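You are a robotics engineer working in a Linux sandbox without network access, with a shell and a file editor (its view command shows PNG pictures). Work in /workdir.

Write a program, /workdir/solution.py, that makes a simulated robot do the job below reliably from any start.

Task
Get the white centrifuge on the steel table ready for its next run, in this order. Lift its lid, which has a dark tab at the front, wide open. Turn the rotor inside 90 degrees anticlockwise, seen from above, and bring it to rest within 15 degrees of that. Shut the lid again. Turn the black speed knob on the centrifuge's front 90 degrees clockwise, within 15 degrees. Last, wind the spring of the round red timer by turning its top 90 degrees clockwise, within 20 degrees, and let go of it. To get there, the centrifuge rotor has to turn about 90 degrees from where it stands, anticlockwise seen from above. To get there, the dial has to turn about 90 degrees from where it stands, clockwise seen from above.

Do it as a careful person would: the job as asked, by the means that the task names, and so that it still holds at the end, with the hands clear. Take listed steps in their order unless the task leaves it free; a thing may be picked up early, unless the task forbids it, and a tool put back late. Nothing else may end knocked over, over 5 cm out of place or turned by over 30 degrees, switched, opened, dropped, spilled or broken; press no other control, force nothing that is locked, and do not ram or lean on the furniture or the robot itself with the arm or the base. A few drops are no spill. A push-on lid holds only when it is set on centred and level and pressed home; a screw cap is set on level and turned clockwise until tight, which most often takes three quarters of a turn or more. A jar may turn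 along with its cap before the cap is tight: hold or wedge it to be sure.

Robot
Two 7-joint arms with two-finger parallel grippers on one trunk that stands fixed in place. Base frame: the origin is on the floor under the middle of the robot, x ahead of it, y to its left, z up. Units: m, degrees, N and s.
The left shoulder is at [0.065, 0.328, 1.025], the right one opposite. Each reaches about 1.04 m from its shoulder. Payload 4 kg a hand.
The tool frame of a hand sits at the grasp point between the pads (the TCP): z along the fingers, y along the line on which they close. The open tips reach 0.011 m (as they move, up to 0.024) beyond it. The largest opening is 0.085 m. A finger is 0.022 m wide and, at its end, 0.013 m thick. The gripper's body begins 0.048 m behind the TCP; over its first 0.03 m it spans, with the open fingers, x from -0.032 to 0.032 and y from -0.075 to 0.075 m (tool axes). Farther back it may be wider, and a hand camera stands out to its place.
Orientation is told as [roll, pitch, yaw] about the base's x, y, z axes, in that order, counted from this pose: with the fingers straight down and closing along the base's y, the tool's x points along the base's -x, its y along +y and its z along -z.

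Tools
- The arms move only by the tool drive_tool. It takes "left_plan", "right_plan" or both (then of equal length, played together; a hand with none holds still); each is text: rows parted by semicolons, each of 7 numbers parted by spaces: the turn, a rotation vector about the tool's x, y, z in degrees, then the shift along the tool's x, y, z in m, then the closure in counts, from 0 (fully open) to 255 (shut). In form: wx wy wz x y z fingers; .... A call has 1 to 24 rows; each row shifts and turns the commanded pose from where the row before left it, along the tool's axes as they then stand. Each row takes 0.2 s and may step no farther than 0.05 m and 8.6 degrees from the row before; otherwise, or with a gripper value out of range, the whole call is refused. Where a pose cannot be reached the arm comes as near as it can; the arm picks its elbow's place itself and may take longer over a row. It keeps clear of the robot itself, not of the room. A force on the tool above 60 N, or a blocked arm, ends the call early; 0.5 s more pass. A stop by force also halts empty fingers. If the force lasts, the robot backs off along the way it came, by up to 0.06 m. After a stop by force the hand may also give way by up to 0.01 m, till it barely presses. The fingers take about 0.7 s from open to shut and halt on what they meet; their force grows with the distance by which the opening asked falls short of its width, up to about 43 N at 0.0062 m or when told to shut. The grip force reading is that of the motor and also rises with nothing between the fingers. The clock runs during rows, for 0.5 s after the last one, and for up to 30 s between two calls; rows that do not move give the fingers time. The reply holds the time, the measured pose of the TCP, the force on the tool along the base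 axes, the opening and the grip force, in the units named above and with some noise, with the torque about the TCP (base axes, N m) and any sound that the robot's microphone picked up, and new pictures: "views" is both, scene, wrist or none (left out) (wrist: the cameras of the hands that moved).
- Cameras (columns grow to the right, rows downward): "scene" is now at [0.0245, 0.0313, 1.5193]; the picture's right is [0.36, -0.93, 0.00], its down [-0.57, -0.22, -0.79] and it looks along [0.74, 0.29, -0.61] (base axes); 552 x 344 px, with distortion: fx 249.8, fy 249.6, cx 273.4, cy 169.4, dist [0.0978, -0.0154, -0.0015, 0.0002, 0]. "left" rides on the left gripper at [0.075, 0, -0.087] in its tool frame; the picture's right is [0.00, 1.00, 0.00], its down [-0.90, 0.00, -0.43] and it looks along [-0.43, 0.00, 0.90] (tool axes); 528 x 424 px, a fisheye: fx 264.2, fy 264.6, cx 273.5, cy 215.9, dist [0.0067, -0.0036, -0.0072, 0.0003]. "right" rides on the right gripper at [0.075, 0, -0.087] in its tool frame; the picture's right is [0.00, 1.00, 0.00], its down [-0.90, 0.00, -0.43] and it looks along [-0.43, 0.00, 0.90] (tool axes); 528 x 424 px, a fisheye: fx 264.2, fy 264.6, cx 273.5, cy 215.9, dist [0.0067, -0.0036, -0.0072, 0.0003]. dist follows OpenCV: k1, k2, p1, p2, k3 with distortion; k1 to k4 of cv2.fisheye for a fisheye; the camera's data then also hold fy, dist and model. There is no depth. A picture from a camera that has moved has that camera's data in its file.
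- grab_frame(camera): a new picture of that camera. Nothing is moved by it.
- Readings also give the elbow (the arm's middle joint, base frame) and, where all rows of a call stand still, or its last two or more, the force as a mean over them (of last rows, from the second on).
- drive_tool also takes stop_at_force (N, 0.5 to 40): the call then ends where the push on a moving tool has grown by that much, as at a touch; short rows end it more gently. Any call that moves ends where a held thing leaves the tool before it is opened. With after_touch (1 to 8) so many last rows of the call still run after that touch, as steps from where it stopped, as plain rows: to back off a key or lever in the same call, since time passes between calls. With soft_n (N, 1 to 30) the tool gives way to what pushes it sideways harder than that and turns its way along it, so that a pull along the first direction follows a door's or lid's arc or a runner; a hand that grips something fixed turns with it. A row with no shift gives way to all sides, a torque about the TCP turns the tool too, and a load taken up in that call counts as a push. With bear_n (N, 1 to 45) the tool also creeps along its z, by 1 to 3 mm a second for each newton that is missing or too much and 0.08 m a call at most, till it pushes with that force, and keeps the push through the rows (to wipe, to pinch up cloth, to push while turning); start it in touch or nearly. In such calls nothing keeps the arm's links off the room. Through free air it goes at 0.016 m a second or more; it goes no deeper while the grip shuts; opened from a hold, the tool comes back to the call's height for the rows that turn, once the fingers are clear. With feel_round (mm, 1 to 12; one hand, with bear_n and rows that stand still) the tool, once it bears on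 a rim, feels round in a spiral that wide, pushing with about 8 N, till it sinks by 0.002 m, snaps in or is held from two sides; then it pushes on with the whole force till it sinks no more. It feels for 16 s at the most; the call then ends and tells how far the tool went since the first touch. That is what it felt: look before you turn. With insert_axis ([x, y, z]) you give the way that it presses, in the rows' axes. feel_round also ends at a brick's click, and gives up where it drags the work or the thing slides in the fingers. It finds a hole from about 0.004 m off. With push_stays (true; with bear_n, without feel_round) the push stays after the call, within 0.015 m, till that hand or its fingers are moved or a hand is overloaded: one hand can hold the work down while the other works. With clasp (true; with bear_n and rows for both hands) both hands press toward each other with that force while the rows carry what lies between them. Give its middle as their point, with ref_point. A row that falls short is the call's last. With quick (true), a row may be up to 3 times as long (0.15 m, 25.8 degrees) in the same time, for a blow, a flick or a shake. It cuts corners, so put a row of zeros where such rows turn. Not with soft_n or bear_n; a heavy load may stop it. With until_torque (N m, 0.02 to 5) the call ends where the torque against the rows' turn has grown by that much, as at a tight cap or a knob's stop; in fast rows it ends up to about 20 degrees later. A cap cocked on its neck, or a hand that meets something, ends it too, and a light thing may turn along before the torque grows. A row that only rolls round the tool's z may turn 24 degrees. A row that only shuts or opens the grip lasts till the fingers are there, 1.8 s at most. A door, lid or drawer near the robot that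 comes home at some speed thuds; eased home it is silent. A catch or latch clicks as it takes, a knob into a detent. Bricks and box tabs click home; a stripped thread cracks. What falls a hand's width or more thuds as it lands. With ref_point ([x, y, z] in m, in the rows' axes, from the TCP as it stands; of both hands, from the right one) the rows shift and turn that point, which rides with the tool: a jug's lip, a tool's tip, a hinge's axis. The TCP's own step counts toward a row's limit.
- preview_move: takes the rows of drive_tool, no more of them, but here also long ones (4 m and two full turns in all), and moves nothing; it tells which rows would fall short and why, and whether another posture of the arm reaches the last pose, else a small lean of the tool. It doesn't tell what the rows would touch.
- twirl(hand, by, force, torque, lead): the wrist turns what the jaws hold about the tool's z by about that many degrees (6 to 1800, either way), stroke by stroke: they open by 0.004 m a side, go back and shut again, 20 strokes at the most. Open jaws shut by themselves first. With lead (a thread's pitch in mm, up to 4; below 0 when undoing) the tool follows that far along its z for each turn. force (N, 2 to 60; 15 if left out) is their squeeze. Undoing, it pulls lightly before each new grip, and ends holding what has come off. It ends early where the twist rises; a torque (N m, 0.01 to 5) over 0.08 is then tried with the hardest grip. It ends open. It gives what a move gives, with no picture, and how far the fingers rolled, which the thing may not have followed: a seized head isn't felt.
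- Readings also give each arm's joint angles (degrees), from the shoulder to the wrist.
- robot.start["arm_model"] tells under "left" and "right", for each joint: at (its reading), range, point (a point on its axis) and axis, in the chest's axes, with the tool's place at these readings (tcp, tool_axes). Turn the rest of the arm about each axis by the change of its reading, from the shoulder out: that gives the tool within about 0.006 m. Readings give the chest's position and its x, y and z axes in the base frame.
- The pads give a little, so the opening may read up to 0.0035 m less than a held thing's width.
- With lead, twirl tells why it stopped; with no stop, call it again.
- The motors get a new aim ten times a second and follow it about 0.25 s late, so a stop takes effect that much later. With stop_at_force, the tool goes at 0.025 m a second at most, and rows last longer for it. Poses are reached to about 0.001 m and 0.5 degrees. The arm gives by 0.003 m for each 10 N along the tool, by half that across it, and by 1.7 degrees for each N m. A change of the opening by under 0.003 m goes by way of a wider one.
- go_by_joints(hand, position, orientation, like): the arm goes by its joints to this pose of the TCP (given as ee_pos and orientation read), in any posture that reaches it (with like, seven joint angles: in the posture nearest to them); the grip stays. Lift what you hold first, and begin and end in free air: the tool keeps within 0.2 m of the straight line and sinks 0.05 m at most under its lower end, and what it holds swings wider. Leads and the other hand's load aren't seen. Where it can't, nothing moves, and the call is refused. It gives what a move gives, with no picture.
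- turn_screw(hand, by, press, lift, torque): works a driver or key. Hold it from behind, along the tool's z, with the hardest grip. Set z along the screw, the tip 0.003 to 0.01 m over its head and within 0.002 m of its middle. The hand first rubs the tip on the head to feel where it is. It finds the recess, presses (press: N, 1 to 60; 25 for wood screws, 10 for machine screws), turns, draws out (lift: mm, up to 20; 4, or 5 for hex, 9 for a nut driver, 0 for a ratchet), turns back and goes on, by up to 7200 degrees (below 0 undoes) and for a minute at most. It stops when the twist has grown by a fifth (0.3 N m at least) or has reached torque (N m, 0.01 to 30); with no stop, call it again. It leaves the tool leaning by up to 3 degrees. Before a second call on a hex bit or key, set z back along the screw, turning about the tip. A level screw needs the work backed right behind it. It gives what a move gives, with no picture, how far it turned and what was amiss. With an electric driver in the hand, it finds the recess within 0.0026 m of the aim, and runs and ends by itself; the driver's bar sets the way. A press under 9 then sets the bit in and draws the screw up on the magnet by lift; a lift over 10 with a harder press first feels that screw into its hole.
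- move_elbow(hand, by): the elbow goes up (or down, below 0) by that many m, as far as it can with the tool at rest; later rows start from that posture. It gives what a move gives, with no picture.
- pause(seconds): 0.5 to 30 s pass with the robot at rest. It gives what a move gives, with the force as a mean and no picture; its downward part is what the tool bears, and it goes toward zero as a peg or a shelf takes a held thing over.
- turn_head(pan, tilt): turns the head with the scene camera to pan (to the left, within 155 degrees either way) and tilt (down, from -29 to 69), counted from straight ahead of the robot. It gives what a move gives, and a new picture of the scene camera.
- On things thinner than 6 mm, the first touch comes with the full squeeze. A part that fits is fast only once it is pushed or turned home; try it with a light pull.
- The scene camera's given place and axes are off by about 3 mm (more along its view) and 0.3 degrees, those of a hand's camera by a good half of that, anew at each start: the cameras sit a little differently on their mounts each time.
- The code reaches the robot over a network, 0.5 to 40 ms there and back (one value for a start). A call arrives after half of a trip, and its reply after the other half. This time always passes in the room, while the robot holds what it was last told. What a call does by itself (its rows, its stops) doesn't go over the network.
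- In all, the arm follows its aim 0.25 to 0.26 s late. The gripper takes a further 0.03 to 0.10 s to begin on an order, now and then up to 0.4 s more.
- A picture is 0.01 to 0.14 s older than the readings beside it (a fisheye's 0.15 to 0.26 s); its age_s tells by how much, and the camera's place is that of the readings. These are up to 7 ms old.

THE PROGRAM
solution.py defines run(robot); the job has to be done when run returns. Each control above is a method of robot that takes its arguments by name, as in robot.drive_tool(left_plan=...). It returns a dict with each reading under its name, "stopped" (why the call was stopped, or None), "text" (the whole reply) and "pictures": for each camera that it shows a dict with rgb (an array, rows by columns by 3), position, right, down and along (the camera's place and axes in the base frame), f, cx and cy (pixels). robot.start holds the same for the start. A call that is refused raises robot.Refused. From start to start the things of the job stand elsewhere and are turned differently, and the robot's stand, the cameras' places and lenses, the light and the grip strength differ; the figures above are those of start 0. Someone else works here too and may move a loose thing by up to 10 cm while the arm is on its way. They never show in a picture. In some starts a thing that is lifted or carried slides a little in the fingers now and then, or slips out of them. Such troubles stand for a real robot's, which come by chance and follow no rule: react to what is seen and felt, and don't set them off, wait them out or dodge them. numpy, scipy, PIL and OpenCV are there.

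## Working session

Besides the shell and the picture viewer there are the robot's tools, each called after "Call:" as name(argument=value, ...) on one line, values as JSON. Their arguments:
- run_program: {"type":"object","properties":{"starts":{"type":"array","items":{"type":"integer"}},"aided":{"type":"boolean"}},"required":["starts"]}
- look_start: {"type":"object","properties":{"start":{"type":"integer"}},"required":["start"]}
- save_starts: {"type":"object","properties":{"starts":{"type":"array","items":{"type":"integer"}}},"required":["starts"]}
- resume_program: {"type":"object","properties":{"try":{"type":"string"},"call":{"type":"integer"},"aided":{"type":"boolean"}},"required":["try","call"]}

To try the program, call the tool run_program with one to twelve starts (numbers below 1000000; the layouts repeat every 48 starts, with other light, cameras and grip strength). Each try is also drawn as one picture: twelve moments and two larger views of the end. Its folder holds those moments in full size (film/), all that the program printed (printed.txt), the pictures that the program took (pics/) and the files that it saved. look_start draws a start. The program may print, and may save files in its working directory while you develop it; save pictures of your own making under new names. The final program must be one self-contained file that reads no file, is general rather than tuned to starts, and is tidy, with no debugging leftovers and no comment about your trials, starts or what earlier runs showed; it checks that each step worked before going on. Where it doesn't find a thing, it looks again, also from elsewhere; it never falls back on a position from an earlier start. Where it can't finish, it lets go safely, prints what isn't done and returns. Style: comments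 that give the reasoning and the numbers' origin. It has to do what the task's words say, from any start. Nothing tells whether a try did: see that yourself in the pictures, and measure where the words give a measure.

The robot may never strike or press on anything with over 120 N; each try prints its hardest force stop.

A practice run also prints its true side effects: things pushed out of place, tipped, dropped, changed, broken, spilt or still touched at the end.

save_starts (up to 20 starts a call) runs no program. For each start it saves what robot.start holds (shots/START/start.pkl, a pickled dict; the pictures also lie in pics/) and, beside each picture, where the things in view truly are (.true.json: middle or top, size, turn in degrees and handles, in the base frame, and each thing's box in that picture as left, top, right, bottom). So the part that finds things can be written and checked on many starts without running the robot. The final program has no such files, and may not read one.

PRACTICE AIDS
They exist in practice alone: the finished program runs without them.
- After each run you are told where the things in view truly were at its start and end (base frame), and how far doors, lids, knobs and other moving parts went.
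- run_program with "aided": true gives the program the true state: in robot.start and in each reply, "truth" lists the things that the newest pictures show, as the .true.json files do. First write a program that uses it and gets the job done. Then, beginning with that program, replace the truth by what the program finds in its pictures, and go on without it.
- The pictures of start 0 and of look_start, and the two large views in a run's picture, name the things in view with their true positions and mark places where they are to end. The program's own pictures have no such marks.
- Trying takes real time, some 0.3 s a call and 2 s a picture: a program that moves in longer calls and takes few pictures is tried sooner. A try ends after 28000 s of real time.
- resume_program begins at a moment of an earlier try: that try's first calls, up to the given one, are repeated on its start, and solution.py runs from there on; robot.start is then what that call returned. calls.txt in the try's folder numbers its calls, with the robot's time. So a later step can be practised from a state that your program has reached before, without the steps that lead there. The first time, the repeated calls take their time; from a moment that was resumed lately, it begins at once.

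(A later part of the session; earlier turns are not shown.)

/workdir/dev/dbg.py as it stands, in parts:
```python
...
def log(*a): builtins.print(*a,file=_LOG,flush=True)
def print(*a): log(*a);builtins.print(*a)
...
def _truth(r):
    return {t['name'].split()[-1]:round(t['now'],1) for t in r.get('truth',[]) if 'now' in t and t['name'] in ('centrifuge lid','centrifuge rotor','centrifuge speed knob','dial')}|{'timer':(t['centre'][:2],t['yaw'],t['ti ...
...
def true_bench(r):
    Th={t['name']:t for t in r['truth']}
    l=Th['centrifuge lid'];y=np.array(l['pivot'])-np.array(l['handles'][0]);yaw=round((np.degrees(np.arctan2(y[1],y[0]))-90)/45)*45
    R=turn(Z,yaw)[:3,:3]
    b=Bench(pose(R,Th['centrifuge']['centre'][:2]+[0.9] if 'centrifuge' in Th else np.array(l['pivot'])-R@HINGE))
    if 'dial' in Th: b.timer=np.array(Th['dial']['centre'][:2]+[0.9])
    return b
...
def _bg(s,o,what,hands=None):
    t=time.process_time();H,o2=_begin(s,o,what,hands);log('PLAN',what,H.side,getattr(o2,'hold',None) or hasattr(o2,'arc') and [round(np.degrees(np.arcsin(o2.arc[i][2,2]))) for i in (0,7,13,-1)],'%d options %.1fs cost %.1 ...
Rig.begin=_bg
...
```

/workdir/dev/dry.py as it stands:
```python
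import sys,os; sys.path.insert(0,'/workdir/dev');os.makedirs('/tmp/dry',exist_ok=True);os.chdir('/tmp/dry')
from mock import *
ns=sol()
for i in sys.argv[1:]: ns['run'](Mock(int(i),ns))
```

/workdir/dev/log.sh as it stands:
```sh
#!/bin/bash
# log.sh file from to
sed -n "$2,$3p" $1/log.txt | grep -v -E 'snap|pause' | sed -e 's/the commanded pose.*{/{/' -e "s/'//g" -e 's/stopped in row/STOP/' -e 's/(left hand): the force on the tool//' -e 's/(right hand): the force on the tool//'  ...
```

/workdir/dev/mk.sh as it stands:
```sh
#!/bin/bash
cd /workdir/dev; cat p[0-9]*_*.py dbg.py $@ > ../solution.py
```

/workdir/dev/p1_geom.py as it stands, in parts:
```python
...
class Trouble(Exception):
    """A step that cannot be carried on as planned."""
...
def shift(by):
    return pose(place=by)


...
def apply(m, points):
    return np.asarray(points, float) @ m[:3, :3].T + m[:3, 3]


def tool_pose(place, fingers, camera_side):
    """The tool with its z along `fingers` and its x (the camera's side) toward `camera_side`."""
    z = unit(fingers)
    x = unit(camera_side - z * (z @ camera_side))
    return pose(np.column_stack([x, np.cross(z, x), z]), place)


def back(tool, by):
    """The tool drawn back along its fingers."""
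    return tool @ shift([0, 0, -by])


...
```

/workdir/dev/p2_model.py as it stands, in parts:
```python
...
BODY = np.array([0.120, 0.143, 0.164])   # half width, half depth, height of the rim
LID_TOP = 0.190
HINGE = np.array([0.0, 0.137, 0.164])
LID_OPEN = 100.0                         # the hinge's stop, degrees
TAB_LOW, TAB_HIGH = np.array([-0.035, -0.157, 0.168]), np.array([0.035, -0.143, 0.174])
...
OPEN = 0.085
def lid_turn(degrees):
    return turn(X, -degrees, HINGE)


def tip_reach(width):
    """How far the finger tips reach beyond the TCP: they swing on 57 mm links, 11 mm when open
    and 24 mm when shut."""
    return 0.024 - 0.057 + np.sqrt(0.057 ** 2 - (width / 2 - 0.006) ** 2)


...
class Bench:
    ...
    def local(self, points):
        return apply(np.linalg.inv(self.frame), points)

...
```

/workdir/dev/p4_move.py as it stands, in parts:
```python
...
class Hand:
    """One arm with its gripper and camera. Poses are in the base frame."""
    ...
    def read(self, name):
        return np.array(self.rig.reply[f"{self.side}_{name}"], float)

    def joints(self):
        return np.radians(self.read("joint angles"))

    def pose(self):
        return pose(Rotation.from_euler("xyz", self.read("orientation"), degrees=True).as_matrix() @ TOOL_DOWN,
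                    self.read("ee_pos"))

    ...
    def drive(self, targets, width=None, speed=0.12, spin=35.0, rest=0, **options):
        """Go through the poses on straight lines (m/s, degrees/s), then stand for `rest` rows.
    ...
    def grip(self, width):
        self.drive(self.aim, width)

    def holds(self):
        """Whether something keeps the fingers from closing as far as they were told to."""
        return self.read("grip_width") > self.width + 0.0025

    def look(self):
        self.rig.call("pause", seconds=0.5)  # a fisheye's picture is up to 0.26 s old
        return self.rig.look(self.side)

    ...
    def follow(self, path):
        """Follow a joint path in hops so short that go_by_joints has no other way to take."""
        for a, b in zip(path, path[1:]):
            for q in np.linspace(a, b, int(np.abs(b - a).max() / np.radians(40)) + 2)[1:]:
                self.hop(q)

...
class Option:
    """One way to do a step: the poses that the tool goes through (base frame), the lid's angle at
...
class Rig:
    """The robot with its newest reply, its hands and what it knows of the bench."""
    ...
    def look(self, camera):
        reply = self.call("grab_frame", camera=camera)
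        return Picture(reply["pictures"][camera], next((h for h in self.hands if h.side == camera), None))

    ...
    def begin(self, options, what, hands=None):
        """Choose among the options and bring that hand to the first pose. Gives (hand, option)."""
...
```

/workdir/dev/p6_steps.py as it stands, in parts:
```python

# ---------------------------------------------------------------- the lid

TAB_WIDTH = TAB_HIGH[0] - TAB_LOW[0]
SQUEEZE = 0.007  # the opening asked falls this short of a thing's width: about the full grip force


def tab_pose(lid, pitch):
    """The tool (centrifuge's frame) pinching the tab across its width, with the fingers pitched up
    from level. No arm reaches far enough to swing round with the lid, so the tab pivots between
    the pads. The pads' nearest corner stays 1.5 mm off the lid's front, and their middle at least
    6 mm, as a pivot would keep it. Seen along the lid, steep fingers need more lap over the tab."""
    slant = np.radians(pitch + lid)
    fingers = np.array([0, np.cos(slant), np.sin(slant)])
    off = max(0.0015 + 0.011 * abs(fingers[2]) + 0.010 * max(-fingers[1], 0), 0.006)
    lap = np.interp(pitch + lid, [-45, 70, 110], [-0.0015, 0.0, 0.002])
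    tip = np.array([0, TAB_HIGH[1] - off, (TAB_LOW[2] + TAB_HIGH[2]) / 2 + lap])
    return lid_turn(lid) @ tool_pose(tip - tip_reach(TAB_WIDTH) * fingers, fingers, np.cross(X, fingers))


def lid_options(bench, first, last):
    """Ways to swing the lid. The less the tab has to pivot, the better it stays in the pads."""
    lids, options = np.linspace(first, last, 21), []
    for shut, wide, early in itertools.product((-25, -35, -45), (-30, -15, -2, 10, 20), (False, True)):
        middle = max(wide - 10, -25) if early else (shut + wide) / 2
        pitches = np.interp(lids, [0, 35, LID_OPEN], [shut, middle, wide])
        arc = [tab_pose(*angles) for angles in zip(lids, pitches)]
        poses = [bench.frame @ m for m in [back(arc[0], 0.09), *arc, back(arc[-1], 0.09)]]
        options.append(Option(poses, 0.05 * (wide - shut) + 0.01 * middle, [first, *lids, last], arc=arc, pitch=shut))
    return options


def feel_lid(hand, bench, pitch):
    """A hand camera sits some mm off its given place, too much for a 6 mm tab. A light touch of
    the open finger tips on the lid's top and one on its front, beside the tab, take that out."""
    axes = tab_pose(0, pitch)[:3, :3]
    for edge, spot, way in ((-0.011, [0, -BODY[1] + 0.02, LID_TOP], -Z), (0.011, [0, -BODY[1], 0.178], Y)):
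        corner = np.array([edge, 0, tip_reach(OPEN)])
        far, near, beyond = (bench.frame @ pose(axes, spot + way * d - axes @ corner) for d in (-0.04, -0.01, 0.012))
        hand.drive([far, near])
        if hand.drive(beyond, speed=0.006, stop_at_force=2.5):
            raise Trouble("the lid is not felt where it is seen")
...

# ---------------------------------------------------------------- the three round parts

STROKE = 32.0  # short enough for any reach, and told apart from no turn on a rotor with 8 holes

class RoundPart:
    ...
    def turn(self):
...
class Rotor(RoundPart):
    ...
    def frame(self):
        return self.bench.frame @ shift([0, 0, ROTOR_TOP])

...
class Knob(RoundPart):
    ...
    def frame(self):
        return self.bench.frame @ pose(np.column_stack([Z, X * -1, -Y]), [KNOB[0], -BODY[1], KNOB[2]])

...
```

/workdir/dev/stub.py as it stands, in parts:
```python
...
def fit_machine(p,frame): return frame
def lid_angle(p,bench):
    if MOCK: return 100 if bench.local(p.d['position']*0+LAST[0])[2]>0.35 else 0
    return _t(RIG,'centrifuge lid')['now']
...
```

```bash
cd /workdir/runs; grep -n -B3 -A4 "stopped in" 021_start2/log.txt | cut -c1-290 | sed 's/the commanded pose.*{/{/' | head -12;  grep -n -B3 -A4 "stopped in" 021_start1/log.txt | cut -c1-290| sed 's/the commanded pose.*{/{/' | head -12; python3 -c "import mujoco; print(mujoco.__version__)"
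```

```text
25-#23 dr l t56 [   0.7 -164.9  177.1] F [ 0.4 -0.1 -0.2] M [-0.04  0.01  0.03] w85.4 g0 [76, 52, 47, 64, 31, 75, -97]  {'lid': -0.0, 'knob': 0.0, 'dial': 0.0, 'timer': ([0.479, 0.049], 127.0, 0)}
26-#24 dr l t57 [  -0.4 -164.5  177.4] F [-2.2 -1.3  0.4] M [0.04 0.08 0.55] w69.9 g19 [76, 52, 47, 63, 31, 76, -97]  {'lid': -0.0, 'knob': 0.0, 'dial': 0.0, 'timer': ([0.479, 0.049], 127.0, 0)}
27-#25 dr l t63 [ -0.5 -33.  410.2] F [ 5.1  0.8 -1.2] M [-0.04  0.01  0.43] w69.9 g20 [64, 46, 53, 46, 42, 76, -77]  {'lid': 55.9, 'knob': 0.0, 'dial': 0.0, 'timer': ([0.479, 0.049], 127.0, 0)}
28:#26 dr l t66 [ -3.1 100.3 460.6] F [-3.   1.3 -4.6] M [-0.01  0.16  0.  ] w69.9 g20 [47, 47, 51, 35, 40, 68, -69]  stopped in row 13 (left hand): the force on the tool passed its limit at 60 N (the readings are from after the stop); {'lid': 84.
29:1 65.7 stopped in row 13 (left hand): the force on the tool passed its limit at 60 N (the reading 84.0 True
30-#27 dr l t71 [  -0.1 -132.5  305.5] F [-8.9 -2.7  0.2] M [ 0.03 -0.01 -0.01] w69.9 g20 [74, 49, 51, 55, 38, 81, -88]  {'lid': 25.8, 'knob': 0.0, 'dial': 0.0, 'timer': ([0.479, 0.049], 127.0, 0)}
31-#28 dr l t73 [   0.  -162.4  200.8] F [-2.8  4.1 -2.5] M [0.04 0.12 0.42] w69.9 g20 [76, 52, 47, 62, 33, 78, -96]  {'lid': 3.9, 'knob': 0.0, 'dial': 0.0, 'timer': ([0.479, 0.049], 127.0, 0)}
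32:#29 dr l t74 [   0.3 -162.4  202. ] F [-3.3  0.5 -2.9] M [0.01 0.14 0.2 ] w69.9 g20 [76, 52, 47, 61, 33, 78, -96]  stopped in row 3 (left hand): the force on the tool changed by as much as was asked; {'lid': 4.1
33-#30 dr l t76 [   0.4 -162.1  202.5] F [ 0.  -0.7  0.7] M [0.01 0.03 0.02] w84.9 g0 [76, 52, 47, 61, 33, 78, -96]  heard: thud {'lid': -0.0, 'knob': 0.0, 'dial': 0.0, 'timer': ([0.479, 0.049], 127.0, 0)}
34-#31 dr l t78 [   1.8 -244.8  232.8] F [ 0.4 -0.1  0.2] M [0.02 0.02 0.02] w84.9 g0 [80, 53, 46, 50, 31, 91, -93]  {'lid': -0.0, 'knob': 0.0, 'dial': 0.0, 'timer': ([0.479, 0.049], 127.0, 0)}
35-#32 go l t78 [   0.1 -246.7  215.2] F [0.1 0.4 0.3] M [-0.05  0.04 -0.01] w84.9 g0 [81, 53, 47, 54, 29, 88, -94] dq0 {'lid': -0.0, 'knob': 0.0, 'dial': 0.0, 'timer': ([0.479, 0.049], 127.0, 0)}
36-#33 dr l t80 [   0.1 -189.3  188.4] F [ 0.4 -0.2  0.5] M [-0.01 -0.01  0.03] w84.9 g0 [78, 52, 48, 62, 30, 79, -96]  {'lid': -0.0, 'knob': 0.0, 'dial': 0.0, 'timer': ([0.479, 0.049], 127.0, 0)}
123-#121 dr l t292 [  -0.3 -163.5  172.7] F [ 4.1 -1.3  1.2] M [-0.01  0.39  0.87] w70.2 g38 [77, 52, 48, 65, 30, 74, -97]  {'lid': -0.0, 'knob': 0.0, 'dial': 0.0, 'timer': ([0.789, -0.175], -79.0, 0)}
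124-#122 dr l t294 [  -0.4 -163.4  172.6] F [ 2.5 -0.5  0.3] M [-0.    0.07  0.41] w70.2 g24 [77, 52, 48, 65, 30, 74, -97]  {'lid': -0.0, 'knob': 0.0, 'dial': 0.0, 'timer': ([0.789, -0.175], -79.0, 0)}
125-#123 dr l t299 [ -0.6 -30.8 408.4] F [ 0.6  2.8 -8. ] M [-0.37 -0.06 -0.02] w70.2 g24 [64, 46, 54, 46, 40, 76, -76]  {'lid': 57.3, 'knob': 0.0, 'dial': 0.0}
126:#124 dr l t301 [ -2.8  41.6 454.5] F [0.3 0.7 0.7] M [-0.04  0.02  0.03] w68.1 g0 [56, 46, 53, 40, 41, 71, -72]  stopped in row 9 (left hand): the held thing left the tool; {'lid': 73.6, 'knob': 0.0, 'dial': 0.0}
127:9 301.1 stopped in row 9 (left hand): the held thing left the tool; the commanded pose is now the  73.6 True
128-#125 dr l t306 [  -0.3 -153.9  259.4] F [-3.  -5.3  0.3] M [ 0.04 -0.24 -0.27] w69.8 g23 [77, 50, 50, 59, 35, 79, -92]  {'lid': 18.4, 'knob': 0.0, 'dial': 0.0, 'timer': ([0.789, -0.175], -79.0, 0)}
129-#126 dr l t308 [  -0.5 -167.7  200.6] F [-5.9 -9.  -0.1] M [ 0.06 -0.05  0.02] w69.8 g23 [77, 52, 48, 62, 32, 77, -96]  {'lid': 6.3, 'knob': 0.0, 'dial': 0.0, 'timer': ([0.789, -0.175], -79.0, 0)}
130-#127 dr l t310 [  -0.4 -169.4  174.2] F [-3.  -5.8 -0.1] M [ 0.   -0.2  -0.27] w69.8 g23 [77, 52, 47, 64, 30, 76, -97]  {'lid': 0.9, 'knob': 0.0, 'dial': 0.0, 'timer': ([0.789, -0.175], -79.0, 0)}
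131-#128 dr l t311 [  -0.4 -169.4  174.5] F [ 0.9 -0.2 -0.6] M [-0.01 -0.02 -0.01] w85.2 g0 [77, 52, 47, 64, 30, 76, -97]  {'lid': -0.0, 'knob': 0.0, 'dial': 0.0, 'timer': ([0.789, -0.175], -79.0, 0)}
3.10.0
```

```bash
cd /workdir/runs; grep -r -o "passed its limit at [0-9]* N" */log.txt */printed.txt | sort | uniq -c; python3 - <<'E'
import re,numpy as np
for s in (1,2):
    print('start',s)
    rows=[]
    for l in open(f'021_start{s}/log.txt'):
        m=re.match(r"#(\d+) dr l t(\d+) \[(.*?)\] F \[(.*?)\] M \[(.*?)\] w([\d.]+) g(\d+).*'lid': ([-\d.]+)",l)
        if m and int(m[7])>5 and float(m[8])>10: rows.append(np.r_[[float(x) for x in (m[3]+' '+m[4]+' '+m[5]).split()],float(m[6]),float(m[8])])
    np.set_printoptions(suppress=True,linewidth=200,precision=2)
    r=np.array(rows)
    for lo,hi in ((35,50),(50,62),(95,101)):
        k=(r[:,-1]>lo)&(r[:,-1]<hi);print(k.sum(),r[k].mean(0),'\n   sd',r[k].std(0))
E
```

```text
      4 010_start22/printed.txt:passed its limit at 61 N
      2 010_start22/printed.txt:passed its limit at 64 N
      2 018_start0/printed.txt:passed its limit at 60 N
      2 020_start1/log.txt:passed its limit at 60 N
      1 020_start1/printed.txt:passed its limit at 60 N
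      2 021_start2/log.txt:passed its limit at 60 N
      1 021_start2/printed.txt:passed its limit at 60 N
start 1
13 [ -0.49 -91.51 365.44  -2.68  -4.02   2.33   0.07   0.01  -0.07  70.08  41.25] 
   sd [0.09 0.8  1.06 1.41 1.93 1.85 0.03 0.07 0.34 0.19 0.4 ]
14 [ -0.47 -32.41 410.56  -0.21   0.1   -2.89  -0.16  -0.01   0.04  70.09  56.26] 
   sd [0.2  0.68 0.72 2.23 1.81 2.36 0.07 0.09 0.55 0.19 0.35]
13 [ -0.38 170.37 452.93  -2.81  -1.04  -6.73  -0.15  -0.06   0.    70.08  98.45] 
   sd [0.23 0.97 0.3  2.19 0.45 1.69 0.08 0.15 0.36 0.19 0.29]
start 2
13 [ -0.41 -90.82 364.55  -2.72  -3.31   1.36   0.05  -0.06   0.06  70.02  40.85] 
   sd [0.11 0.65 1.2  2.16 1.26 1.46 0.03 0.05 0.23 0.14 0.38]
14 [ -1.06 -32.41 410.85  -1.89   0.33  -2.66  -0.1   -0.03   0.07  70.01  55.93] 
   sd [0.3  0.73 1.18 2.36 1.36 2.46 0.08 0.09 0.35 0.14 0.28]
13 [ -3.32 171.98 453.22  -6.34  -0.49  -4.41  -0.1   -0.06   0.09  70.02  98.44] 
   sd [0.91 1.   0.6  1.47 1.07 2.23 0.07 0.11 0.22 0.14 0.24]
```

```bash
mkdir -p /tmp/toy; cd /tmp/toy; cat > bb.py <<'E'
# own toy model: a pad-sized box against a tab-sized box, to see whether edge grips give odd contacts
import mujoco,numpy as np
from scipy.spatial.transform import Rotation as R
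m=mujoco.MjModel.from_xml_string('''<mujoco><worldbody><geom type="box" size=".035 .007 .003"/><body><freejoint/><geom type="box" size=".003125 .009375 .011"/></body></worldbody></mujoco>''')
d=mujoco.MjData(m);rng=np.random.default_rng(0)
for tilt in (0.01,0.1,0.3,1,3):
  for lap in (0.004,0.010):
    bad=0;N=60000;worst=0;none=0
    for k in range(N):
        s=rng.uniform(0.3,1.7);f=np.array([0,np.cos(s),np.sin(s)])
        e=rng.normal(0,np.radians(tilt),3);r=R.from_rotvec(e)*R.from_rotvec([s,0,0])
        tip=np.array([0,0.007-0.0015-0.011*abs(f[2]),0])+f*(lap-0.004)*abs(f[2])**4+rng.normal(0,0.0007,3)*[0,1,1]
        d.qpos[:3]=tip-f*0.009375+[0.035+0.003125-0.00008,0,0];d.qpos[3:]=np.roll(r.as_quat(),1)
        mujoco.mj_kinematics(m,d);mujoco.mj_collision(m,d)
        if d.ncon==0: none+=1;continue
        w=-d.contact.dist.min();worst=max(worst,w)
        if w>0.0005+4*np.radians(tilt)*0.015: bad+=1
    print(tilt,lap,'bad',bad,'none',none,'worst',round(worst*1e3,2))
E
python3 bb.py
```

```text
0.01 0.004 bad 0 none 0 worst 0.09
0.01 0.01 bad 0 none 0 worst 0.09
0.1 0.004 bad 0 none 0 worst 0.19
0.1 0.01 bad 0 none 0 worst 0.18
0.3 0.004 bad 0 none 145 worst 0.38
0.3 0.01 bad 0 none 0 worst 0.41
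1 0.004 bad 0 none 6125 worst 1.06
1 0.01 bad 0 none 739 worst 1.05
3 0.004 bad 0 none 13334 worst 2.56
3 0.01 bad 0 none 5077 worst 3.14
```

```bash
cd /workdir/dev; cp p6_steps.py /tmp/p6_old.py; cat > e10.py <<'E'
PRONG = 0.020
def prop_pose(lid, pitch):
    slant = pitch + lid
    fingers = np.array([0, np.cos(np.radians(slant)), np.sin(np.radians(slant))])
    up = np.cross(X, fingers)
    lap = np.interp(slant, [60, 85], [0.009, 0.024])
    corner = np.array([0, TAB_LOW[1] + lap, TAB_LOW[2] + 0.009 * np.tan(np.radians(min(slant, 0)))])
    return lid_turn(lid) @ tool_pose(corner - 0.011 * up - tip_reach(PRONG) * fingers, fingers, up)
def run2(robot):
    global RIG
    rig=RIG=Rig(robot);b=bench=rig.bench=true_bench(robot.start);C0=b.frame
    hand, option = rig.begin(lid_options(bench, 0, LID_OPEN - 2), "the lid's tab")
    P=[np.degrees(np.arcsin(m[2,2])) for m in option.arc];Ls=np.linspace(0,98,21)
    pit=lambda l:np.interp(l,Ls,P)
    arc=[bench.frame@tab_pose(l,pit(l)) for l in np.linspace(100,4,21)]
    up=[bench.frame@prop_pose(l,pit(l)) for l in np.linspace(-1,95,21)]
    q0=hand.joints()
    for k in range(14):
        try:
            hand.drive(back(up[0],0.03),PRONG);hand.drive(up[0],stop_at_force=10)
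            hand.drive(up,speed=0.09)
            r=hand.drive(bench.frame@prop_pose(102,pit(100)),speed=0.02,stop_at_force=4);log('STOPFELT',not r)
            hand.drive(back(hand.aim,0.04));hand.drive(back(arc[0],0.03),OPEN)
            hand.drive(arc[0],stop_at_force=10)
            hand.grip(TAB_WIDTH-SQUEEZE)
            if hand.read("gripper_force") > 33: hand.grip(TAB_WIDTH - SQUEEZE * 27 / hand.read("gripper_force"))
            hand.drive(arc,speed=0.09)
            hand.drive([bench.frame @ tab_pose(lid, option.pitch) for lid in (0, -2)], speed=0.01, stop_at_force=5)
        except Trouble as e:
            print(k,rig.reply['time_s'],str(e)[:90],_truth(rig.reply).get('lid'),hand.holds())
            return
        hand.grip(OPEN);hand.drive(back(hand.aim,0.09));hand.follow([hand.joints(),q0])
E
./mk.sh stub.py e10.py
```

```text
(no output)
```

Call:
run_program(starts=[0,1,2,8], aided=true)

```text
start 0: the program ran to its end; ended at 543 s after 235 calls; force stops 0; side effects: none; picture: runs/022_start0/film.png
truly, at the start (base frame, m): centrifuge lid middle [0.671, 0.176, 1.076], turned to -0.0 degrees (shut 0.0, open 100.0); centrifuge speed knob middle [0.587, 0.05, 0.932], turned to 0.0 degrees (shut 0.0, open 270.0); dial middle [0.572, -0.039, 0.948], turned to 0.0 degrees (shut 0.0, open 355.0); centrifuge middle [0.673, 0.178, 0.98], turned -45.0 degrees; lab timer middle [0.572, -0.039, 0.917], turned 169.0 degrees
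truly, at the end (base frame, m): centrifuge lid middle [0.671, 0.177, 1.076], turned to -0.0 degrees (shut 0.0, open 100.0); centrifuge speed knob middle [0.587, 0.05, 0.932], turned to 0.0 degrees (shut 0.0, open 270.0); dial middle [0.572, -0.039, 0.948], turned to 0.0 degrees (shut 0.0, open 355.0); lab timer middle [0.572, -0.039, 0.917], turned 169.0 degrees; centrifuge middle [0.673, 0.179, 0.98], turned -45.0 degrees
truly, parts that move: centrifuge lid turns from 0 (shut) to 100 (open) degrees: -0 at the start, -0 to 100 on the way, -0 at the end; centrifuge speed knob turns from 0 (shut) to 270 (open) degrees: 0 at the start, 0 to 0 on the way, 0 at the end; dial turns from 0 (shut) to 355 (open) degrees: 0 at the start, 0 to 0 on the way, 0 at the end

start 1: the program ran to its end; ended at 409 s after 182 calls; force stops 0; side effects: centrifuge lid is still touched; picture: runs/022_start1/film.png
truly, at the start (base frame, m): centrifuge lid middle [0.707, 0.141, 1.076], turned to -0.0 degrees (shut 0.0, open 100.0); centrifuge speed knob middle [0.623, 0.015, 0.932], turned to 0.0 degrees (shut 0.0, open 270.0); dial middle [0.789, -0.175, 0.948], turned to 0.0 degrees (shut 0.0, open 355.0); centrifuge middle [0.709, 0.143, 0.98], turned -45.0 degrees
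truly, at the end (base frame, m): centrifuge lid middle [0.707, 0.141, 1.076], turned to -0.0 degrees (shut 0.0, open 100.0); centrifuge speed knob middle [0.623, 0.015, 0.932], turned to 0.0 degrees (shut 0.0, open 270.0); centrifuge middle [0.709, 0.143, 0.98], turned -45.0 degrees
truly, parts that move: centrifuge lid turns from 0 (shut) to 100 (open) degrees: -0 at the start, -0 to 100 on the way, -0 at the end; centrifuge speed knob turns from 0 (shut) to 270 (open) degrees: 0 at the start, 0 to 0 on the way, 0 at the end; dial turns from 0 (shut) to 355 (open) degrees: 0 at the start, 0 to 0 on the way, 0 at the end
10 408.6 stopped in row 17 (left hand): the held thing left the tool; the commanded pose is now the -0.0 True

start 2: the program ran to its end; ended at 80 s after 35 calls; force stops 0; side effects: none; picture: runs/022_start2/film.png
truly, at the start (base frame, m): centrifuge lid middle [0.707, 0.141, 1.076], turned to -0.0 degrees (shut 0.0, open 100.0); centrifuge speed knob middle [0.623, 0.015, 0.932], turned to 0.0 degrees (shut 0.0, open 270.0); dial middle [0.479, 0.049, 0.948], turned to 0.0 degrees (shut 0.0, open 355.0); lab timer middle [0.479, 0.049, 0.917], turned 127.0 degrees; centrifuge middle [0.709, 0.143, 0.98], turned -45.0 degrees
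truly, at the end (base frame, m): centrifuge lid middle [0.831, 0.265, 1.199], turned to 100.0 degrees (shut 0.0, open 100.0); centrifuge rotor middle [0.708, 0.143, 0.991], turned to -0.0 degrees (shut 0.0, open 180.0); centrifuge speed knob middle [0.623, 0.015, 0.932], turned to 0.0 degrees (shut 0.0, open 270.0); dial middle [0.479, 0.049, 0.948], turned to 0.0 degrees (shut 0.0, open 355.0); centrifuge plug middle [0.875, 0.451, 1.1], turned -45.0 degrees; centrifuge middle [0.708, 0.143, 0.98], turned -45.0 degrees
truly, parts that move: centrifuge lid turns from 0 (shut) to 100 (open) degrees: -0 at the start, -0 to 100 on the way, 100 at the end; centrifuge speed knob turns from 0 (shut) to 270 (open) degrees: 0 at the start, 0 to 0 on the way, 0 at the end; dial turns from 0 (shut) to 355 (open) degrees: 0 at the start, 0 to 0 on the way, 0 at the end; centrifuge rotor turns from 0 (shut) to 180 (open) degrees: -0 at the start, -0 to -0 on the way, -0 at the end
1 80.0 stopped in row 7 (left hand): the held thing left the tool; the commanded pose is now the  100.0 False

start 8: the program ran to its end; ended at 190 s after 81 calls; force stops 1, the hardest at 60 N; side effects: centrifuge lid is still touched; picture: runs/022_start8/film.png
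truly, at the start (base frame, m): centrifuge lid middle [0.742, 0.176, 1.076], turned to -0.0 degrees (shut 0.0, open 100.0); centrifuge speed knob middle [0.658, 0.05, 0.932], turned to 0.0 degrees (shut 0.0, open 270.0); dial middle [0.787, -0.08, 0.948], turned to 0.0 degrees (shut 0.0, open 355.0); centrifuge middle [0.744, 0.178, 0.98], turned -45.0 degrees
truly, at the end (base frame, m): centrifuge lid middle [0.756, 0.19, 1.136], turned to 26.1 degrees (shut 0.0, open 100.0); centrifuge rotor middle [0.744, 0.178, 0.991], turned to -0.0 degrees (shut 0.0, open 180.0); centrifuge speed knob middle [0.658, 0.05, 0.932], turned to 0.0 degrees (shut 0.0, open 270.0); dial middle [0.787, -0.08, 0.948], turned to 0.0 degrees (shut 0.0, open 355.0); centrifuge middle [0.744, 0.178, 0.98], turned -45.0 degrees; lab timer middle [0.787, -0.08, 0.917], turned 114.0 degrees
truly, parts that move: centrifuge lid turns from 0 (shut) to 100 (open) degrees: -0 at the start, -0 to 100 on the way, 26.1 at the end; centrifuge speed knob turns from 0 (shut) to 270 (open) degrees: 0 at the start, 0 to 0 on the way, 0 at the end; dial turns from 0 (shut) to 355 (open) degrees: 0 at the start, 0 to 0 on the way, 0 at the end; centrifuge rotor turns from 0 (shut) to 180 (open) degrees: -0 at the start, -0 to -0 on the way, -0 at the end
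4 190.0 stopped in row 9 (left hand): the force on the tool passed its limit at 60 N (the readings 26.1 True
```

```bash
cd /workdir/runs; ../dev/log.sh 022_start1 12 32 200; grep -c thud 022_*/log.txt; grep STOPFELT 022_*/log.txt | sort | uniq -c
```

```text
PLAN the lids tab left [-25, -14, -8, -2] 30 options 2.3s cost 1.0
#11 dr l t25 [   0.3 -201.7  170. ] F [-0.1 -0.4  1.2] M [0.01 0.02 0.03] w20.0 g0 [80, 54, 48, 62, 29, 79, -98]  {lid: -0.0, knob: 0.0, dial: 0.0, timer: ([0.789, -0.175], -79.0, 0)}
#12 dr l t27 [  -2.  -174.2  157.8] F [-0.8  0.4  0.1] M [ 0.02 -0.02 -0.03] w20.0 g0 [78, 54, 48, 65, 30, 74, -98]  {lid: -0.0, knob: 0.0, dial: 0.0, timer: ([0.789, -0.175], -79.0, 0)}
#13 dr l t32 [ -0.1 -52.  391.8] F [-0.6 -2.5  2.7] M [ 0.06 -0.04 -0.03] w20.0 g0 [67, 47, 54, 48, 41, 76, -79]  {lid: 54.5, knob: 0.0, dial: 0.0}
#14 dr l t36 [  0.8 140.4 420.7] F [ 0.1 -0.3  1.1] M [-0.03 -0.03  0.02] w20.0 g0 [47, 50, 54, 43, 42, 59, -77]  {lid: 100.0, knob: 0.0, dial: 0.0}
#15 dr l t38 [  0.9 153.9 419.6] F [ 0.4 -0.4  0.1] M [-0.03 -0.01  0.  ] w20.0 g0 [45, 51, 54, 42, 41, 58, -77]  STOP 6  changed by as much as was asked; {lid: 100.0, knob: 0.0, dial: 0.0}
STOPFELT True
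#16 dr l t39 [ -0.2 115.3 422.4] F [ 1.  -0.1  1.3] M [ 0.01  0.04 -0.01] w20.0 g0 [51, 49, 55, 46, 43, 60, -79]  {lid: 100.0, knob: 0.0, dial: 0.0}
#17 dr l t40 [ -1.5 151.7 454.3] F [ 0.7  0.6 -0.3] M [ 0.01 -0.01  0.02] w85.1 g0 [43, 50, 52, 35, 40, 62, -72]  {lid: 100.0, knob: 0.0, dial: 0.0}
#18 dr l t42 [ -0.8 181.2 453. ] F [-0.4 -1.   0.4] M [-0.02  0.01  0.06] w85.1 g0 [38, 52, 51, 31, 38, 61, -70]  {lid: 100.0, knob: 0.0, dial: 0.0}
#19 dr l t44 [ -0.4 181.3 453.5] F [2.1 1.6 0.4] M [-0.    0.17 -0.88] w69.9 g38 [39, 51, 51, 32, 39, 60, -70]  {lid: 99.9, knob: 0.0, dial: 0.0}
#20 dr l t45 [ -0.4 181.7 453.5] F [2.2 0.2 1.6] M [ 0.04 -0.27  0.6 ] w69.9 g24 [39, 51, 51, 32, 38, 60, -70]  {lid: 100.0, knob: 0.0, dial: 0.0}
#21 dr l t50 [ -0.2 -80.4 375.8] F [-0.7 -1.8  1.7] M [ 0.04 -0.13 -0.21] w69.9 g24 [70, 47, 53, 51, 41, 78, -82]  {lid: 43.1, knob: 0.0, dial: 0.0}
#22 dr l t54 [  -0.2 -161.3  196.7] F [ 2.5 -1.6  0.9] M [0.25 0.27 0.57] w69.9 g24 [77, 52, 48, 63, 32, 76, -96]  {lid: 2.5, knob: 0.0, dial: 0.0, timer: ([0.789, -0.175], -79.0, 0)}
#23 dr l t56 [  -0.2 -162.7  184.8] F [ 1.9 -2.6  1.3] M [-0.01  0.07  0.04] w69.9 g24 [77, 52, 47, 64, 32, 76, -97]  STOP 8  changed by as much as was asked; {lid: -0.0, knob: 0.0, dial: 0.0, timer: 
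#24 dr l t57 [  -0.2 -162.7  184.7] F [ 0.1 -0.5  1.4] M [ 0.   -0.01  0.  ] w84.9 g0 [77, 52, 47, 64, 32, 76, -97]  {lid: -0.0, knob: 0.0, dial: 0.0, timer: ([0.789, -0.175], -79.0, 0)}
#25 dr l t59 [  -2.4 -246.2  220.5] F [-0.1  0.6  0.2] M [0.   0.   0.02] w84.9 g0 [81, 52, 46, 54, 30, 88, -94]  {lid: -0.0, knob: 0.0, dial: 0.0, timer: ([0.789, -0.175], -79.0, 0)}
#26 go l t60 [  -0.2 -243.9  214.3] F [-0.6 -0.3 -0.3] M [0.01 0.02 0.  ] w84.9 g0 [81, 53, 46, 54, 30, 88, -94] dq1 {lid: -0.0, knob: 0.0, dial: 0.0, timer: ([0.789, -0.175], -79.0, 0)}
#27 dr l t61 [  -1.  -201.4  170.4] F [-0.4 -0.4 -0.5] M [ 0.   -0.01 -0.01] w19.8 g0 [79, 53, 46, 62, 30, 79, -98]  {lid: -0.0, knob: 0.0, dial: 0.0, timer: ([0.789, -0.175], -79.0, 0)}
#28 dr l t62 [  -0.8 -173.2  158.1] F [0.6 0.3 0. ] M [-0.05 -0.02 -0.01] w19.8 g0 [77, 53, 46, 65, 31, 75, -99]  {lid: -0.0, knob: 0.0, dial: 0.0, timer: ([0.789, -0.175], -79.0, 0)}
#29 dr l t68 [  0.2 -52.1 391.3] F [-0.4 -0.9  1.5] M [ 0.04  0.01 -0.05] w19.8 g0 [67, 46, 53, 49, 42, 76, -80]  {lid: 54.5, knob: 0.0, dial: 0.0}
022_start0/log.txt:1
022_start1/log.txt:2
022_start2/log.txt:1
022_start8/log.txt:0
     14 022_start0/log.txt:STOPFELT True
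     11 022_start1/log.txt:STOPFELT True
      2 022_start2/log.txt:STOPFELT True
      5 022_start8/log.txt:STOPFELT True
```

```bash
cd /workdir/runs; for s in 0 1 2 8; do echo == $s; grep -B4 -E "left the tool|passed its|thud" 022_start$s/log.txt | grep '^#' | sed -e 's/the commanded pose.*{/{/' -e "s/'knob.*//" | cut -c1-260; done
```

```text
== 0
#37 dr l t88 [  0.1 181.4 454.5] F [ 2.4  1.4 -0.5] M [0.08 0.26 0.52] w70.0 g26 [32, 42, 30, 31, 44, 69, -62]  {'lid': 100.0, 
#38 dr l t94 [ -0.2 -78.1 377.8] F [-3.7 -3.2  1.1] M [ 0.06 -0.15 -0.34] w70.0 g26 [63, 34, 31, 54, 49, 85, -82]  {'lid': 43.8, 
#39 dr l t98 [  -0.2 -161.9  194.8] F [-5.  -1.2 -1.4] M [-0.04 -0.13 -0.52] w70.0 g26 [73, 41, 30, 76, 47, 78, -108]  {'lid': 2.9, 
#40 dr l t99 [  -0.2 -162.   185.7] F [-0.4  0.6 -2.5] M [ 0.04 -0.28 -0.21] w70.0 g26 [73, 42, 29, 76, 47, 78, -109]  stopped in row 7 (left hand): the force on the tool changed by as much as was asked; {'lid': 1.1, 
#41 dr l t100 [   1.1 -161.6  185.8] F [0.2 0.6 1. ] M [0.01 0.   0.02] w85.1 g0 [73, 42, 29, 76, 47, 78, -109]  heard: thud {'lid': -0.0, 
== 1
#68 dr l t152 [ -0.4 179.7 452.9] F [ 3.  -0.4  0.4] M [ 0.04 -0.1   0.58] w70.3 g23 [39, 51, 52, 33, 39, 59, -71]  {'lid': 100.0, 
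#69 dr l t157 [ -0.5 -81.2 374.3] F [ 4.9 -4.5  3. ] M [-0.03 -0.01 -0.15] w70.3 g24 [71, 46, 54, 52, 41, 77, -82]  {'lid': 43.4, 
#70 dr l t161 [  -0.3 -162.2  193.2] F [ 1.  -2.  -0.1] M [-0.04 -0.01 -0.27] w70.3 g24 [77, 52, 48, 64, 32, 76, -97]  {'lid': 2.6, 
#71 dr l t162 [  -0.4 -162.1  192.1] F [ 3.3 -0.4 -2.3] M [-0.04 -0.14  0.01] w70.3 g23 [77, 51, 48, 64, 33, 75, -97]  stopped in row 2 (left hand): the force on the tool changed by as much as was asked; {'lid': 2.4, 
#72 dr l t163 [  -0.7 -161.8  192.2] F [-0.8 -0.4  0.3] M [0.01 0.01 0.  ] w85.2 g0 [77, 51, 48, 64, 33, 75, -97]  heard: thud {'lid': -0.0, 
#178 dr l t396 [ -1. 183. 455.] F [-0.1  0.3 -0.4] M [0.01 0.02 0.  ] w84.9 g0 [38, 52, 51, 31, 39, 61, -70]  {'lid': 100.0, 
#179 dr l t398 [ -0.4 183.  454.8] F [ 2.2 -2.9  0.7] M [ 0.05 -0.28  1.01] w70.2 g39 [38, 51, 51, 31, 39, 61, -70]  {'lid': 100.0, 
#180 dr l t399 [ -0.4 183.1 454.8] F [ 3.2 -0.5  0.2] M [ 0.05 -0.01  0.48] w70.2 g24 [38, 51, 51, 31, 39, 60, -70]  {'lid': 100.0, 
#181 dr l t404 [ -0.4 -79.2 375.8] F [ 0.1 -5.4  4.1] M [-0.01  0.06 -0.25] w70.2 g22 [70, 46, 53, 51, 41, 77, -82]  {'lid': 42.3, 
#182 dr l t409 [  -1.1 -159.3  197.7] F [0.7 0.7 0.3] M [-0.03 -0.    0.04] w68.3 g0 [77, 52, 48, 63, 33, 76, -97]  heard: thud stopped in row 17 (left hand): the held thing left the tool; {'lid': -0.0, 
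== 2
#19 dr l t44 [ -0.1 180.  453.2] F [ 0.4 -4.5  0.3] M [-0.04 -0.27 -0.23] w70.0 g20 [39, 51, 52, 32, 39, 60, -70]  {'lid': 100.0, 
#20 dr l t49 [ -0.2 -79.7 377. ] F [ 2.3 -2.3  0.7] M [ 0.04 -0.13  0.09] w70.0 g20 [70, 47, 54, 50, 41, 78, -81]  {'lid': 43.9, 
#21 dr l t53 [  -0.3 -161.9  196.9] F [ 5.2 -0.8 -0.7] M [ 0.05 -0.15  0.09] w70.0 g20 [77, 52, 48, 63, 32, 76, -96]  {'lid': 3.2, 
#22 dr l t55 [  -0.4 -162.6  187.4] F [ 4.4 -0.6 -1. ] M [ 0.01 -0.1  -0.27] w70.0 g20 [77, 52, 47, 64, 32, 75, -97]  stopped in row 6 (left hand): the force on the tool changed by as much as was asked; {'lid': 1.2, 
#23 dr l t56 [  -0.5 -162.6  187.8] F [-0.4  0.4  0.5] M [ 0.   -0.01 -0.04] w85.0 g0 [77, 52, 47, 64, 32, 75, -97]  heard: thud {'lid': -0.0, 
#31 dr l t73 [ -1.4 114.1 422.1] F [0.5 0.2 0. ] M [0.02 0.02 0.03] w19.6 g0 [51, 49, 54, 46, 44, 60, -79]  {'lid': 100.0, 
#32 dr l t75 [ -0.2 152.4 454.2] F [0.2 0.5 0.3] M [-0.05  0.04  0.  ] w85.2 g0 [43, 50, 52, 36, 41, 61, -73]  {'lid': 100.0, 
#33 dr l t77 [  0.7 172.5 450.8] F [ 0.3 -1.6  0. ] M [-0.03 -0.03 -0.01] w85.2 g0 [40, 51, 51, 33, 40, 61, -72]  stopped in row 2 (left hand): the force on the tool changed by as much as was asked; {'lid': 100.0, 
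#34 dr l t78 [ -0.5 174.  451.9] F [-2.3 -0.9  1.2] M [-0.01 -0.01 -0.22] w69.7 g18 [40, 51, 51, 33, 40, 61, -72]  {'lid': 99.8, 
#35 dr l t80 [ -0.4 129.3 464.6] F [ 1.3 -1.2 -0.1] M [0.04 0.   0.09] w63.8 g0 [44, 48, 51, 34, 40, 65, -70]  stopped in row 7 (left hand): the held thing left the tool; {'lid': 100.0, 
== 8
#77 dr l t179 [  0.1 151.2 445.5] F [ 0.4 -0.2 -0.8] M [0.03 0.01 0.  ] w84.8 g0 [42, 55, 60, 44, 51, 50, -89]  {'lid': 100.0, 
#78 dr l t181 [ -0.6 181.  450.7] F [0.4 1.2 1.8] M [-0.04  0.06  0.  ] w84.8 g1 [37, 56, 58, 38, 50, 50, -86]  {'lid': 100.0, 
#79 dr l t182 [ -0.4 180.6 450.9] F [ 0.7 -1.   0.4] M [-0.04  0.01 -0.07] w69.7 g19 [37, 56, 58, 38, 50, 50, -86]  {'lid': 100.0, 
#80 dr l t188 [ -0.7 -81.7 373.3] F [-2.9 -4.3  3.8] M [ 0.06  0.01 -0.37] w69.7 g19 [69, 48, 56, 58, 47, 69, -88]  {'lid': 43.1, 
#81 dr l t190 [  -0.2 -130.5  306. ] F [ 1.8 -2.3 -0.3] M [-0.08 -0.1   0.15] w69.7 g18 [73, 50, 53, 62, 43, 72, -92]  stopped in row 9 (left hand): the force on the tool passed its limit at 60 N (the readings are from after the stop); {'lid': 26.1, 
```

```bash
cd /workdir/dev; python3 - <<'E'
s=open('p6_steps.py').read()
i=s.index('# ---------------------------------------------------------------- the three round parts')
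new='''

# ---------------------------------------------------------------- the lid
# No arm reaches far enough to swing round with the lid, so a pinched tab would have to pivot in the
# pads, where it creeps and jams. Instead the lid rests on the finger tips by its own weight.

PRONG = 0.020      # an opening at which both tips fit under the 70 mm tab
ON_TAB = 0.009     # how far the tips go under the 14 mm tab


def prop(lid, pitch, lap=ON_TAB, width=PRONG):
    """The tool (centrifuge's frame), its fingers pitched up from level, with their tips bearing the
    lid at this angle, `lap` in from the tab's outer edge."""
    slant = np.radians(lid + pitch)
    fingers = np.array([0, np.cos(slant), np.sin(slant)])
    up = np.cross(X, fingers)
    level = np.interp(lap, [ON_TAB, 0.024], [TAB_LOW[2], HINGE[2]])  # from the tab to the lid itself
    # Below a slant of 0 the tab's edge lies on the fingers' sides; above 90 their lower corners lead.
    level += lap * np.tan(min(slant, 0)) + 0.022 * min(fingers[1], 0)
    corner = np.array([0, TAB_LOW[1] + lap, level])
    return lid_turn(lid) @ tool_pose(corner - 0.011 * up - tip_reach(width) * fingers, fingers, up)


def straddle(lid, pitch, side, skew, turned):
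    """The open hand at the lid's left (-1) or right (+1) edge, one tip against its inside. Turned by
    `skew` about that tip, the other finger reaches 14 mm round the edge and behind the lid."""
    tip = np.array([-side * OPEN / 2, 0, HINGE[2]])
    x = side * (BODY[0] - 0.014 - OPEN * np.cos(np.radians(skew)))
    return (lid_turn(lid) @ shift(X * (x - tip[0])) @ turn(Y, -side * turned, tip) @ lid_turn(-lid)
            @ prop(lid, pitch, 0.06, OPEN))


def feel_lid(hand, bench, pitch):
    """A hand camera sits some mm off its given place, too much for the tab, the nut and the knob.
    A light touch of the open tips on the lid's top, and one on its front, take that out."""
    axes = prop(0, pitch)[:3, :3]
    for edge, spot, way in ((-0.011, [0, -BODY[1] + 0.02, LID_TOP], -Z), (0.011, [0, -BODY[1], 0.178], Y)):
        corner = np.array([edge, 0, tip_reach(OPEN)])
        far, near, beyond = (bench.frame @ pose(axes, spot + way * d - axes @ corner) for d in (-0.04, -0.01, 0.012))
        hand.drive([far, near])
        if hand.drive(beyond, speed=0.006, stop_at_force=2.5):
            raise Trouble("the lid is not felt where it is seen")
        bench.frame = bench.frame @ shift(way * ((bench.local(apply(hand.pose(), corner)) - spot) @ way))
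        hand.drive(far)


def check_lid(hand, bench, wanted):
    seen = lid_angle(hand.look(), bench)
    if seen is None or abs(seen - wanted) > 4:
        raise Trouble(f"the lid is not seen at {wanted:.0f} degrees")
    bench.lid = wanted


def open_lid(rig):
    bench, options = rig.bench, []
    lids = np.linspace(-1, LID_OPEN - 1.5, 21)  # from 5 mm under the tab to 7 mm short of the stop
    for low, high in itertools.product((-15, -25, -35), (-30, -15, 0, 15)):
        pitches = np.linspace(low, high, len(lids))
        # Once the fingers are steep enough to act as a ramp, their tips slide in under the lid itself.
        arc = [prop(lid, pitch, np.interp(lid + pitch, [60, 85], [ON_TAB, 0.024])) for lid, pitch in zip(lids, pitches)]
        poses = [back(prop(0, low, 0), 0.09), *arc, back(arc[-1], 0.09)]
        options.append(Option([bench.frame @ m for m in poses], 0.02 * abs(low + 25) + 0.01 * abs(high + 15),
                              [0, *lids, LID_OPEN], arc=arc, pitch=low))
    hand, option = rig.begin(options, "the lid's tab")
    hand.grip(OPEN)
    frame = fit_machine(hand.look(), bench.frame)
    if frame is None or np.linalg.norm(frame[:3, 3] - bench.frame[:3, 3]) > 0.03:
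        raise Trouble("the centrifuge is not where it was seen")
    bench.frame = frame
    feel_lid(hand, bench, option.pitch)
    arc = [bench.frame @ m for m in option.arc]
    hand.drive(back(arc[0], 0.035), PRONG, rest=2)
    if not hand.drive(arc[0], stop_at_force=10):
        raise Trouble("the fingers met something on their way under the tab")
    hand.drive(arc, speed=0.09, rest=3)  # past the upright, the lid leans back to its stop
    hand.drive(back(hand.aim, 0.09))
    hand.grip(OPEN)
    check_lid(hand, bench, LID_OPEN)


def shut_lid(rig):
    bench, options = rig.bench, []
    for side, skew, pitch in itertools.product((-1, 1), (48, 58), (-25, -12, 0)):
        # Pull it over by its edge (the near tip starts 10 mm off it) until it leans on the near tip,
        # swing the far finger back under it, and go to the middle.
        tips = [*np.linspace(LID_OPEN - 2.5, 65, 8), 64, 63, 62, 61]
        turns = [skew] * 8 + list(np.linspace(skew, -8, 5)[1:])
        tip = [straddle(lid, min(pitch, 90 - lid), side, skew, turned) for lid, turned in zip(tips, turns)]
        tip.append(prop(58, pitch, 0.045, OPEN))
        # Then let it down, with the tips sliding out to the tab.
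        downs = [*np.linspace(56, 2, 13), -1]
        down = [prop(lid, np.interp(lid, [0, 56], [-20, pitch]), np.interp(lid, [35, 56], [ON_TAB, 0.045]))
                for lid in downs]
        poses = [back(tip[0], 0.09), *tip, *down, back(down[-1], 0.04), back(prop(0, -20, 0), 0.09)]
        options.append(Option([bench.frame @ m for m in poses], 0.02 * abs(pitch + 12) + 0.01 * (58 - skew),
                              [LID_OPEN, *tips, 58, *downs, 0, 0], tip=tip, down=down, out=poses[-2:]))
    hand, option = rig.begin(options, "the lid's edge")
    hand.grip(OPEN)
    check_lid(hand, bench, LID_OPEN)
    tip, down, out = ([bench.frame @ m for m in part] for part in (option.tip, option.down, option.out))
    hand.drive(back(tip[0], 0.04))
    if not hand.drive(tip[0], stop_at_force=10):
        raise Trouble("the fingers met something on their way round the lid's edge")
    hand.drive(tip, speed=0.07, spin=25)
    hand.drive(down[0], PRONG, rest=3)
    hand.drive(down[:-1], speed=0.07)
    hand.drive(down[-1], speed=0.008)  # eased home
    hand.drive(out)
    hand.grip(OPEN)
    check_lid(hand, bench, 0)


'''
s=new+s[i:].replace("STROKE = 32.0 ","SQUEEZE = 0.007  # the opening asked falls this short of a thing's width: about the full grip force\nSTROKE = 32.0 ")
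open('p6_steps.py','w').write(s)
d=open('dbg.py').read()
d=d.replace("or hasattr(o2,'arc') and [round(np.degrees(np.arcsin(o2.arc[i][2,2]))) for i in (0,7,13,-1)]","or [np.round(s.bench.frame[:3,:3].T@o2.way[i][:3,2],2) for i in (0,-1)]")
open('dbg.py','w').write(d)
E
cat > e11.py <<'E'
def run2(robot):
    global RIG,MOCK
    MOCK=type(robot).__name__=='Mock'
    rig=RIG=Rig(robot);b=rig.bench=true_bench(robot.start);C0=b.frame
    if MOCK:
        global feel_lid
        feel_lid=lambda *a:None;Hand.holds=lambda s:True
    open_lid(rig);shut_lid(rig)
E
./mk.sh stub.py e11.py; for i in 0 1 4 5 6 8 9 10 19 20 26 30 32; do python3 dry.py $i; echo $i $(grep -E "PLAN the|TROU" /tmp/dry/log.txt | sed 's/array//g'); done
```

```text
0 PLAN the lid's tab left [([-0. , 0.91, -0.42]), ([-0. , 0.97, -0.26])] 12 options 1.9s cost 0.0 PLAN the lid's edge left [([ 0.85, 0.51, -0.15]), ([ 0. , 0.94, -0.34])] 12 options 0.8s cost 0.0
1 PLAN the lid's tab left [([-0. , 0.91, -0.42]), ([-0., 1., -0.])] 12 options 1.8s cost 0.1 PLAN the lid's edge left [([ 0.74, 0.65, -0.16]), ([-0. , 0.94, -0.34])] 12 options 1.2s cost 0.1
TROUBLE no arm has a clear way to the lid's tab
4 TROUBLE no arm has a clear way to the lid's tab
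5 PLAN the lid's tab right [([ 0. , 0.82, -0.57]), ([0., 1., 0.])] 12 options 0.7s cost 0.3 PLAN the lid's edge left [([ 0.74, 0.65, -0.16]), ([-0. , 0.94, -0.34])] 12 options 0.8s cost 0.1
6 PLAN the lid's tab right [([ 0. , 0.82, -0.57]), ([0., 1., 0.])] 12 options 1.4s cost 0.3 PLAN the lid's edge left [([ 0.85, 0.51, -0.15]), ([ 0. , 0.94, -0.34])] 12 options 1.2s cost 0.0
8 PLAN the lid's tab left [([-0. , 0.91, -0.42]), ([0. , 0.97, 0.26])] 12 options 1.3s cost 0.3 PLAN the lid's edge left [([ 0.85, 0.51, -0.15]), ([ 0. , 0.94, -0.34])] 12 options 1.6s cost 0.0
TROUBLE no arm has a clear way to the lid's tab
9 TROUBLE no arm has a clear way to the lid's tab
10 PLAN the lid's tab right [([ 0. , 0.82, -0.57]), ([0. , 0.97, 0.26])] 12 options 1.8s cost 0.5 PLAN the lid's edge right [([-0.85, 0.53, -0.07]), ([ 0. , 0.94, -0.34])] 12 options 2.1s cost 0.2
19 PLAN the lid's tab left [([ 0. , 0.91, -0.42]), ([ 0., 1., -0.])] 12 options 0.9s cost 0.1 PLAN the lid's edge left [([ 0.74, 0.65, -0.16]), ([-0. , 0.94, -0.34])] 12 options 1.0s cost 0.1
20 PLAN the lid's tab right [([ 0. , 0.82, -0.57]), ([0. , 0.97, 0.26])] 12 options 1.1s cost 0.5 PLAN the lid's edge left [([ 0.85, 0.53, -0.07]), ([ 0. , 0.94, -0.34])] 12 options 0.9s cost 0.2
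26 PLAN the lid's tab right [([ 0. , 0.82, -0.57]), ([0., 1., 0.])] 12 options 0.8s cost 0.3 PLAN the lid's edge left [([ 0.74, 0.65, -0.16]), ([-0. , 0.94, -0.34])] 12 options 1.0s cost 0.1
TROUBLE no arm has a clear way to the lid's tab
30 TROUBLE no arm has a clear way to the lid's tab
32 PLAN the lid's tab left [([ 0. , 0.82, -0.57]), ([ 0. , 0.97, -0.26])] 12 options 2.3s cost 0.2 PLAN the lid's edge left [([ 0.81, 0.46, -0.36]), ([-0. , 0.94, -0.34])] 12 options 1.3s cost 0.3
```

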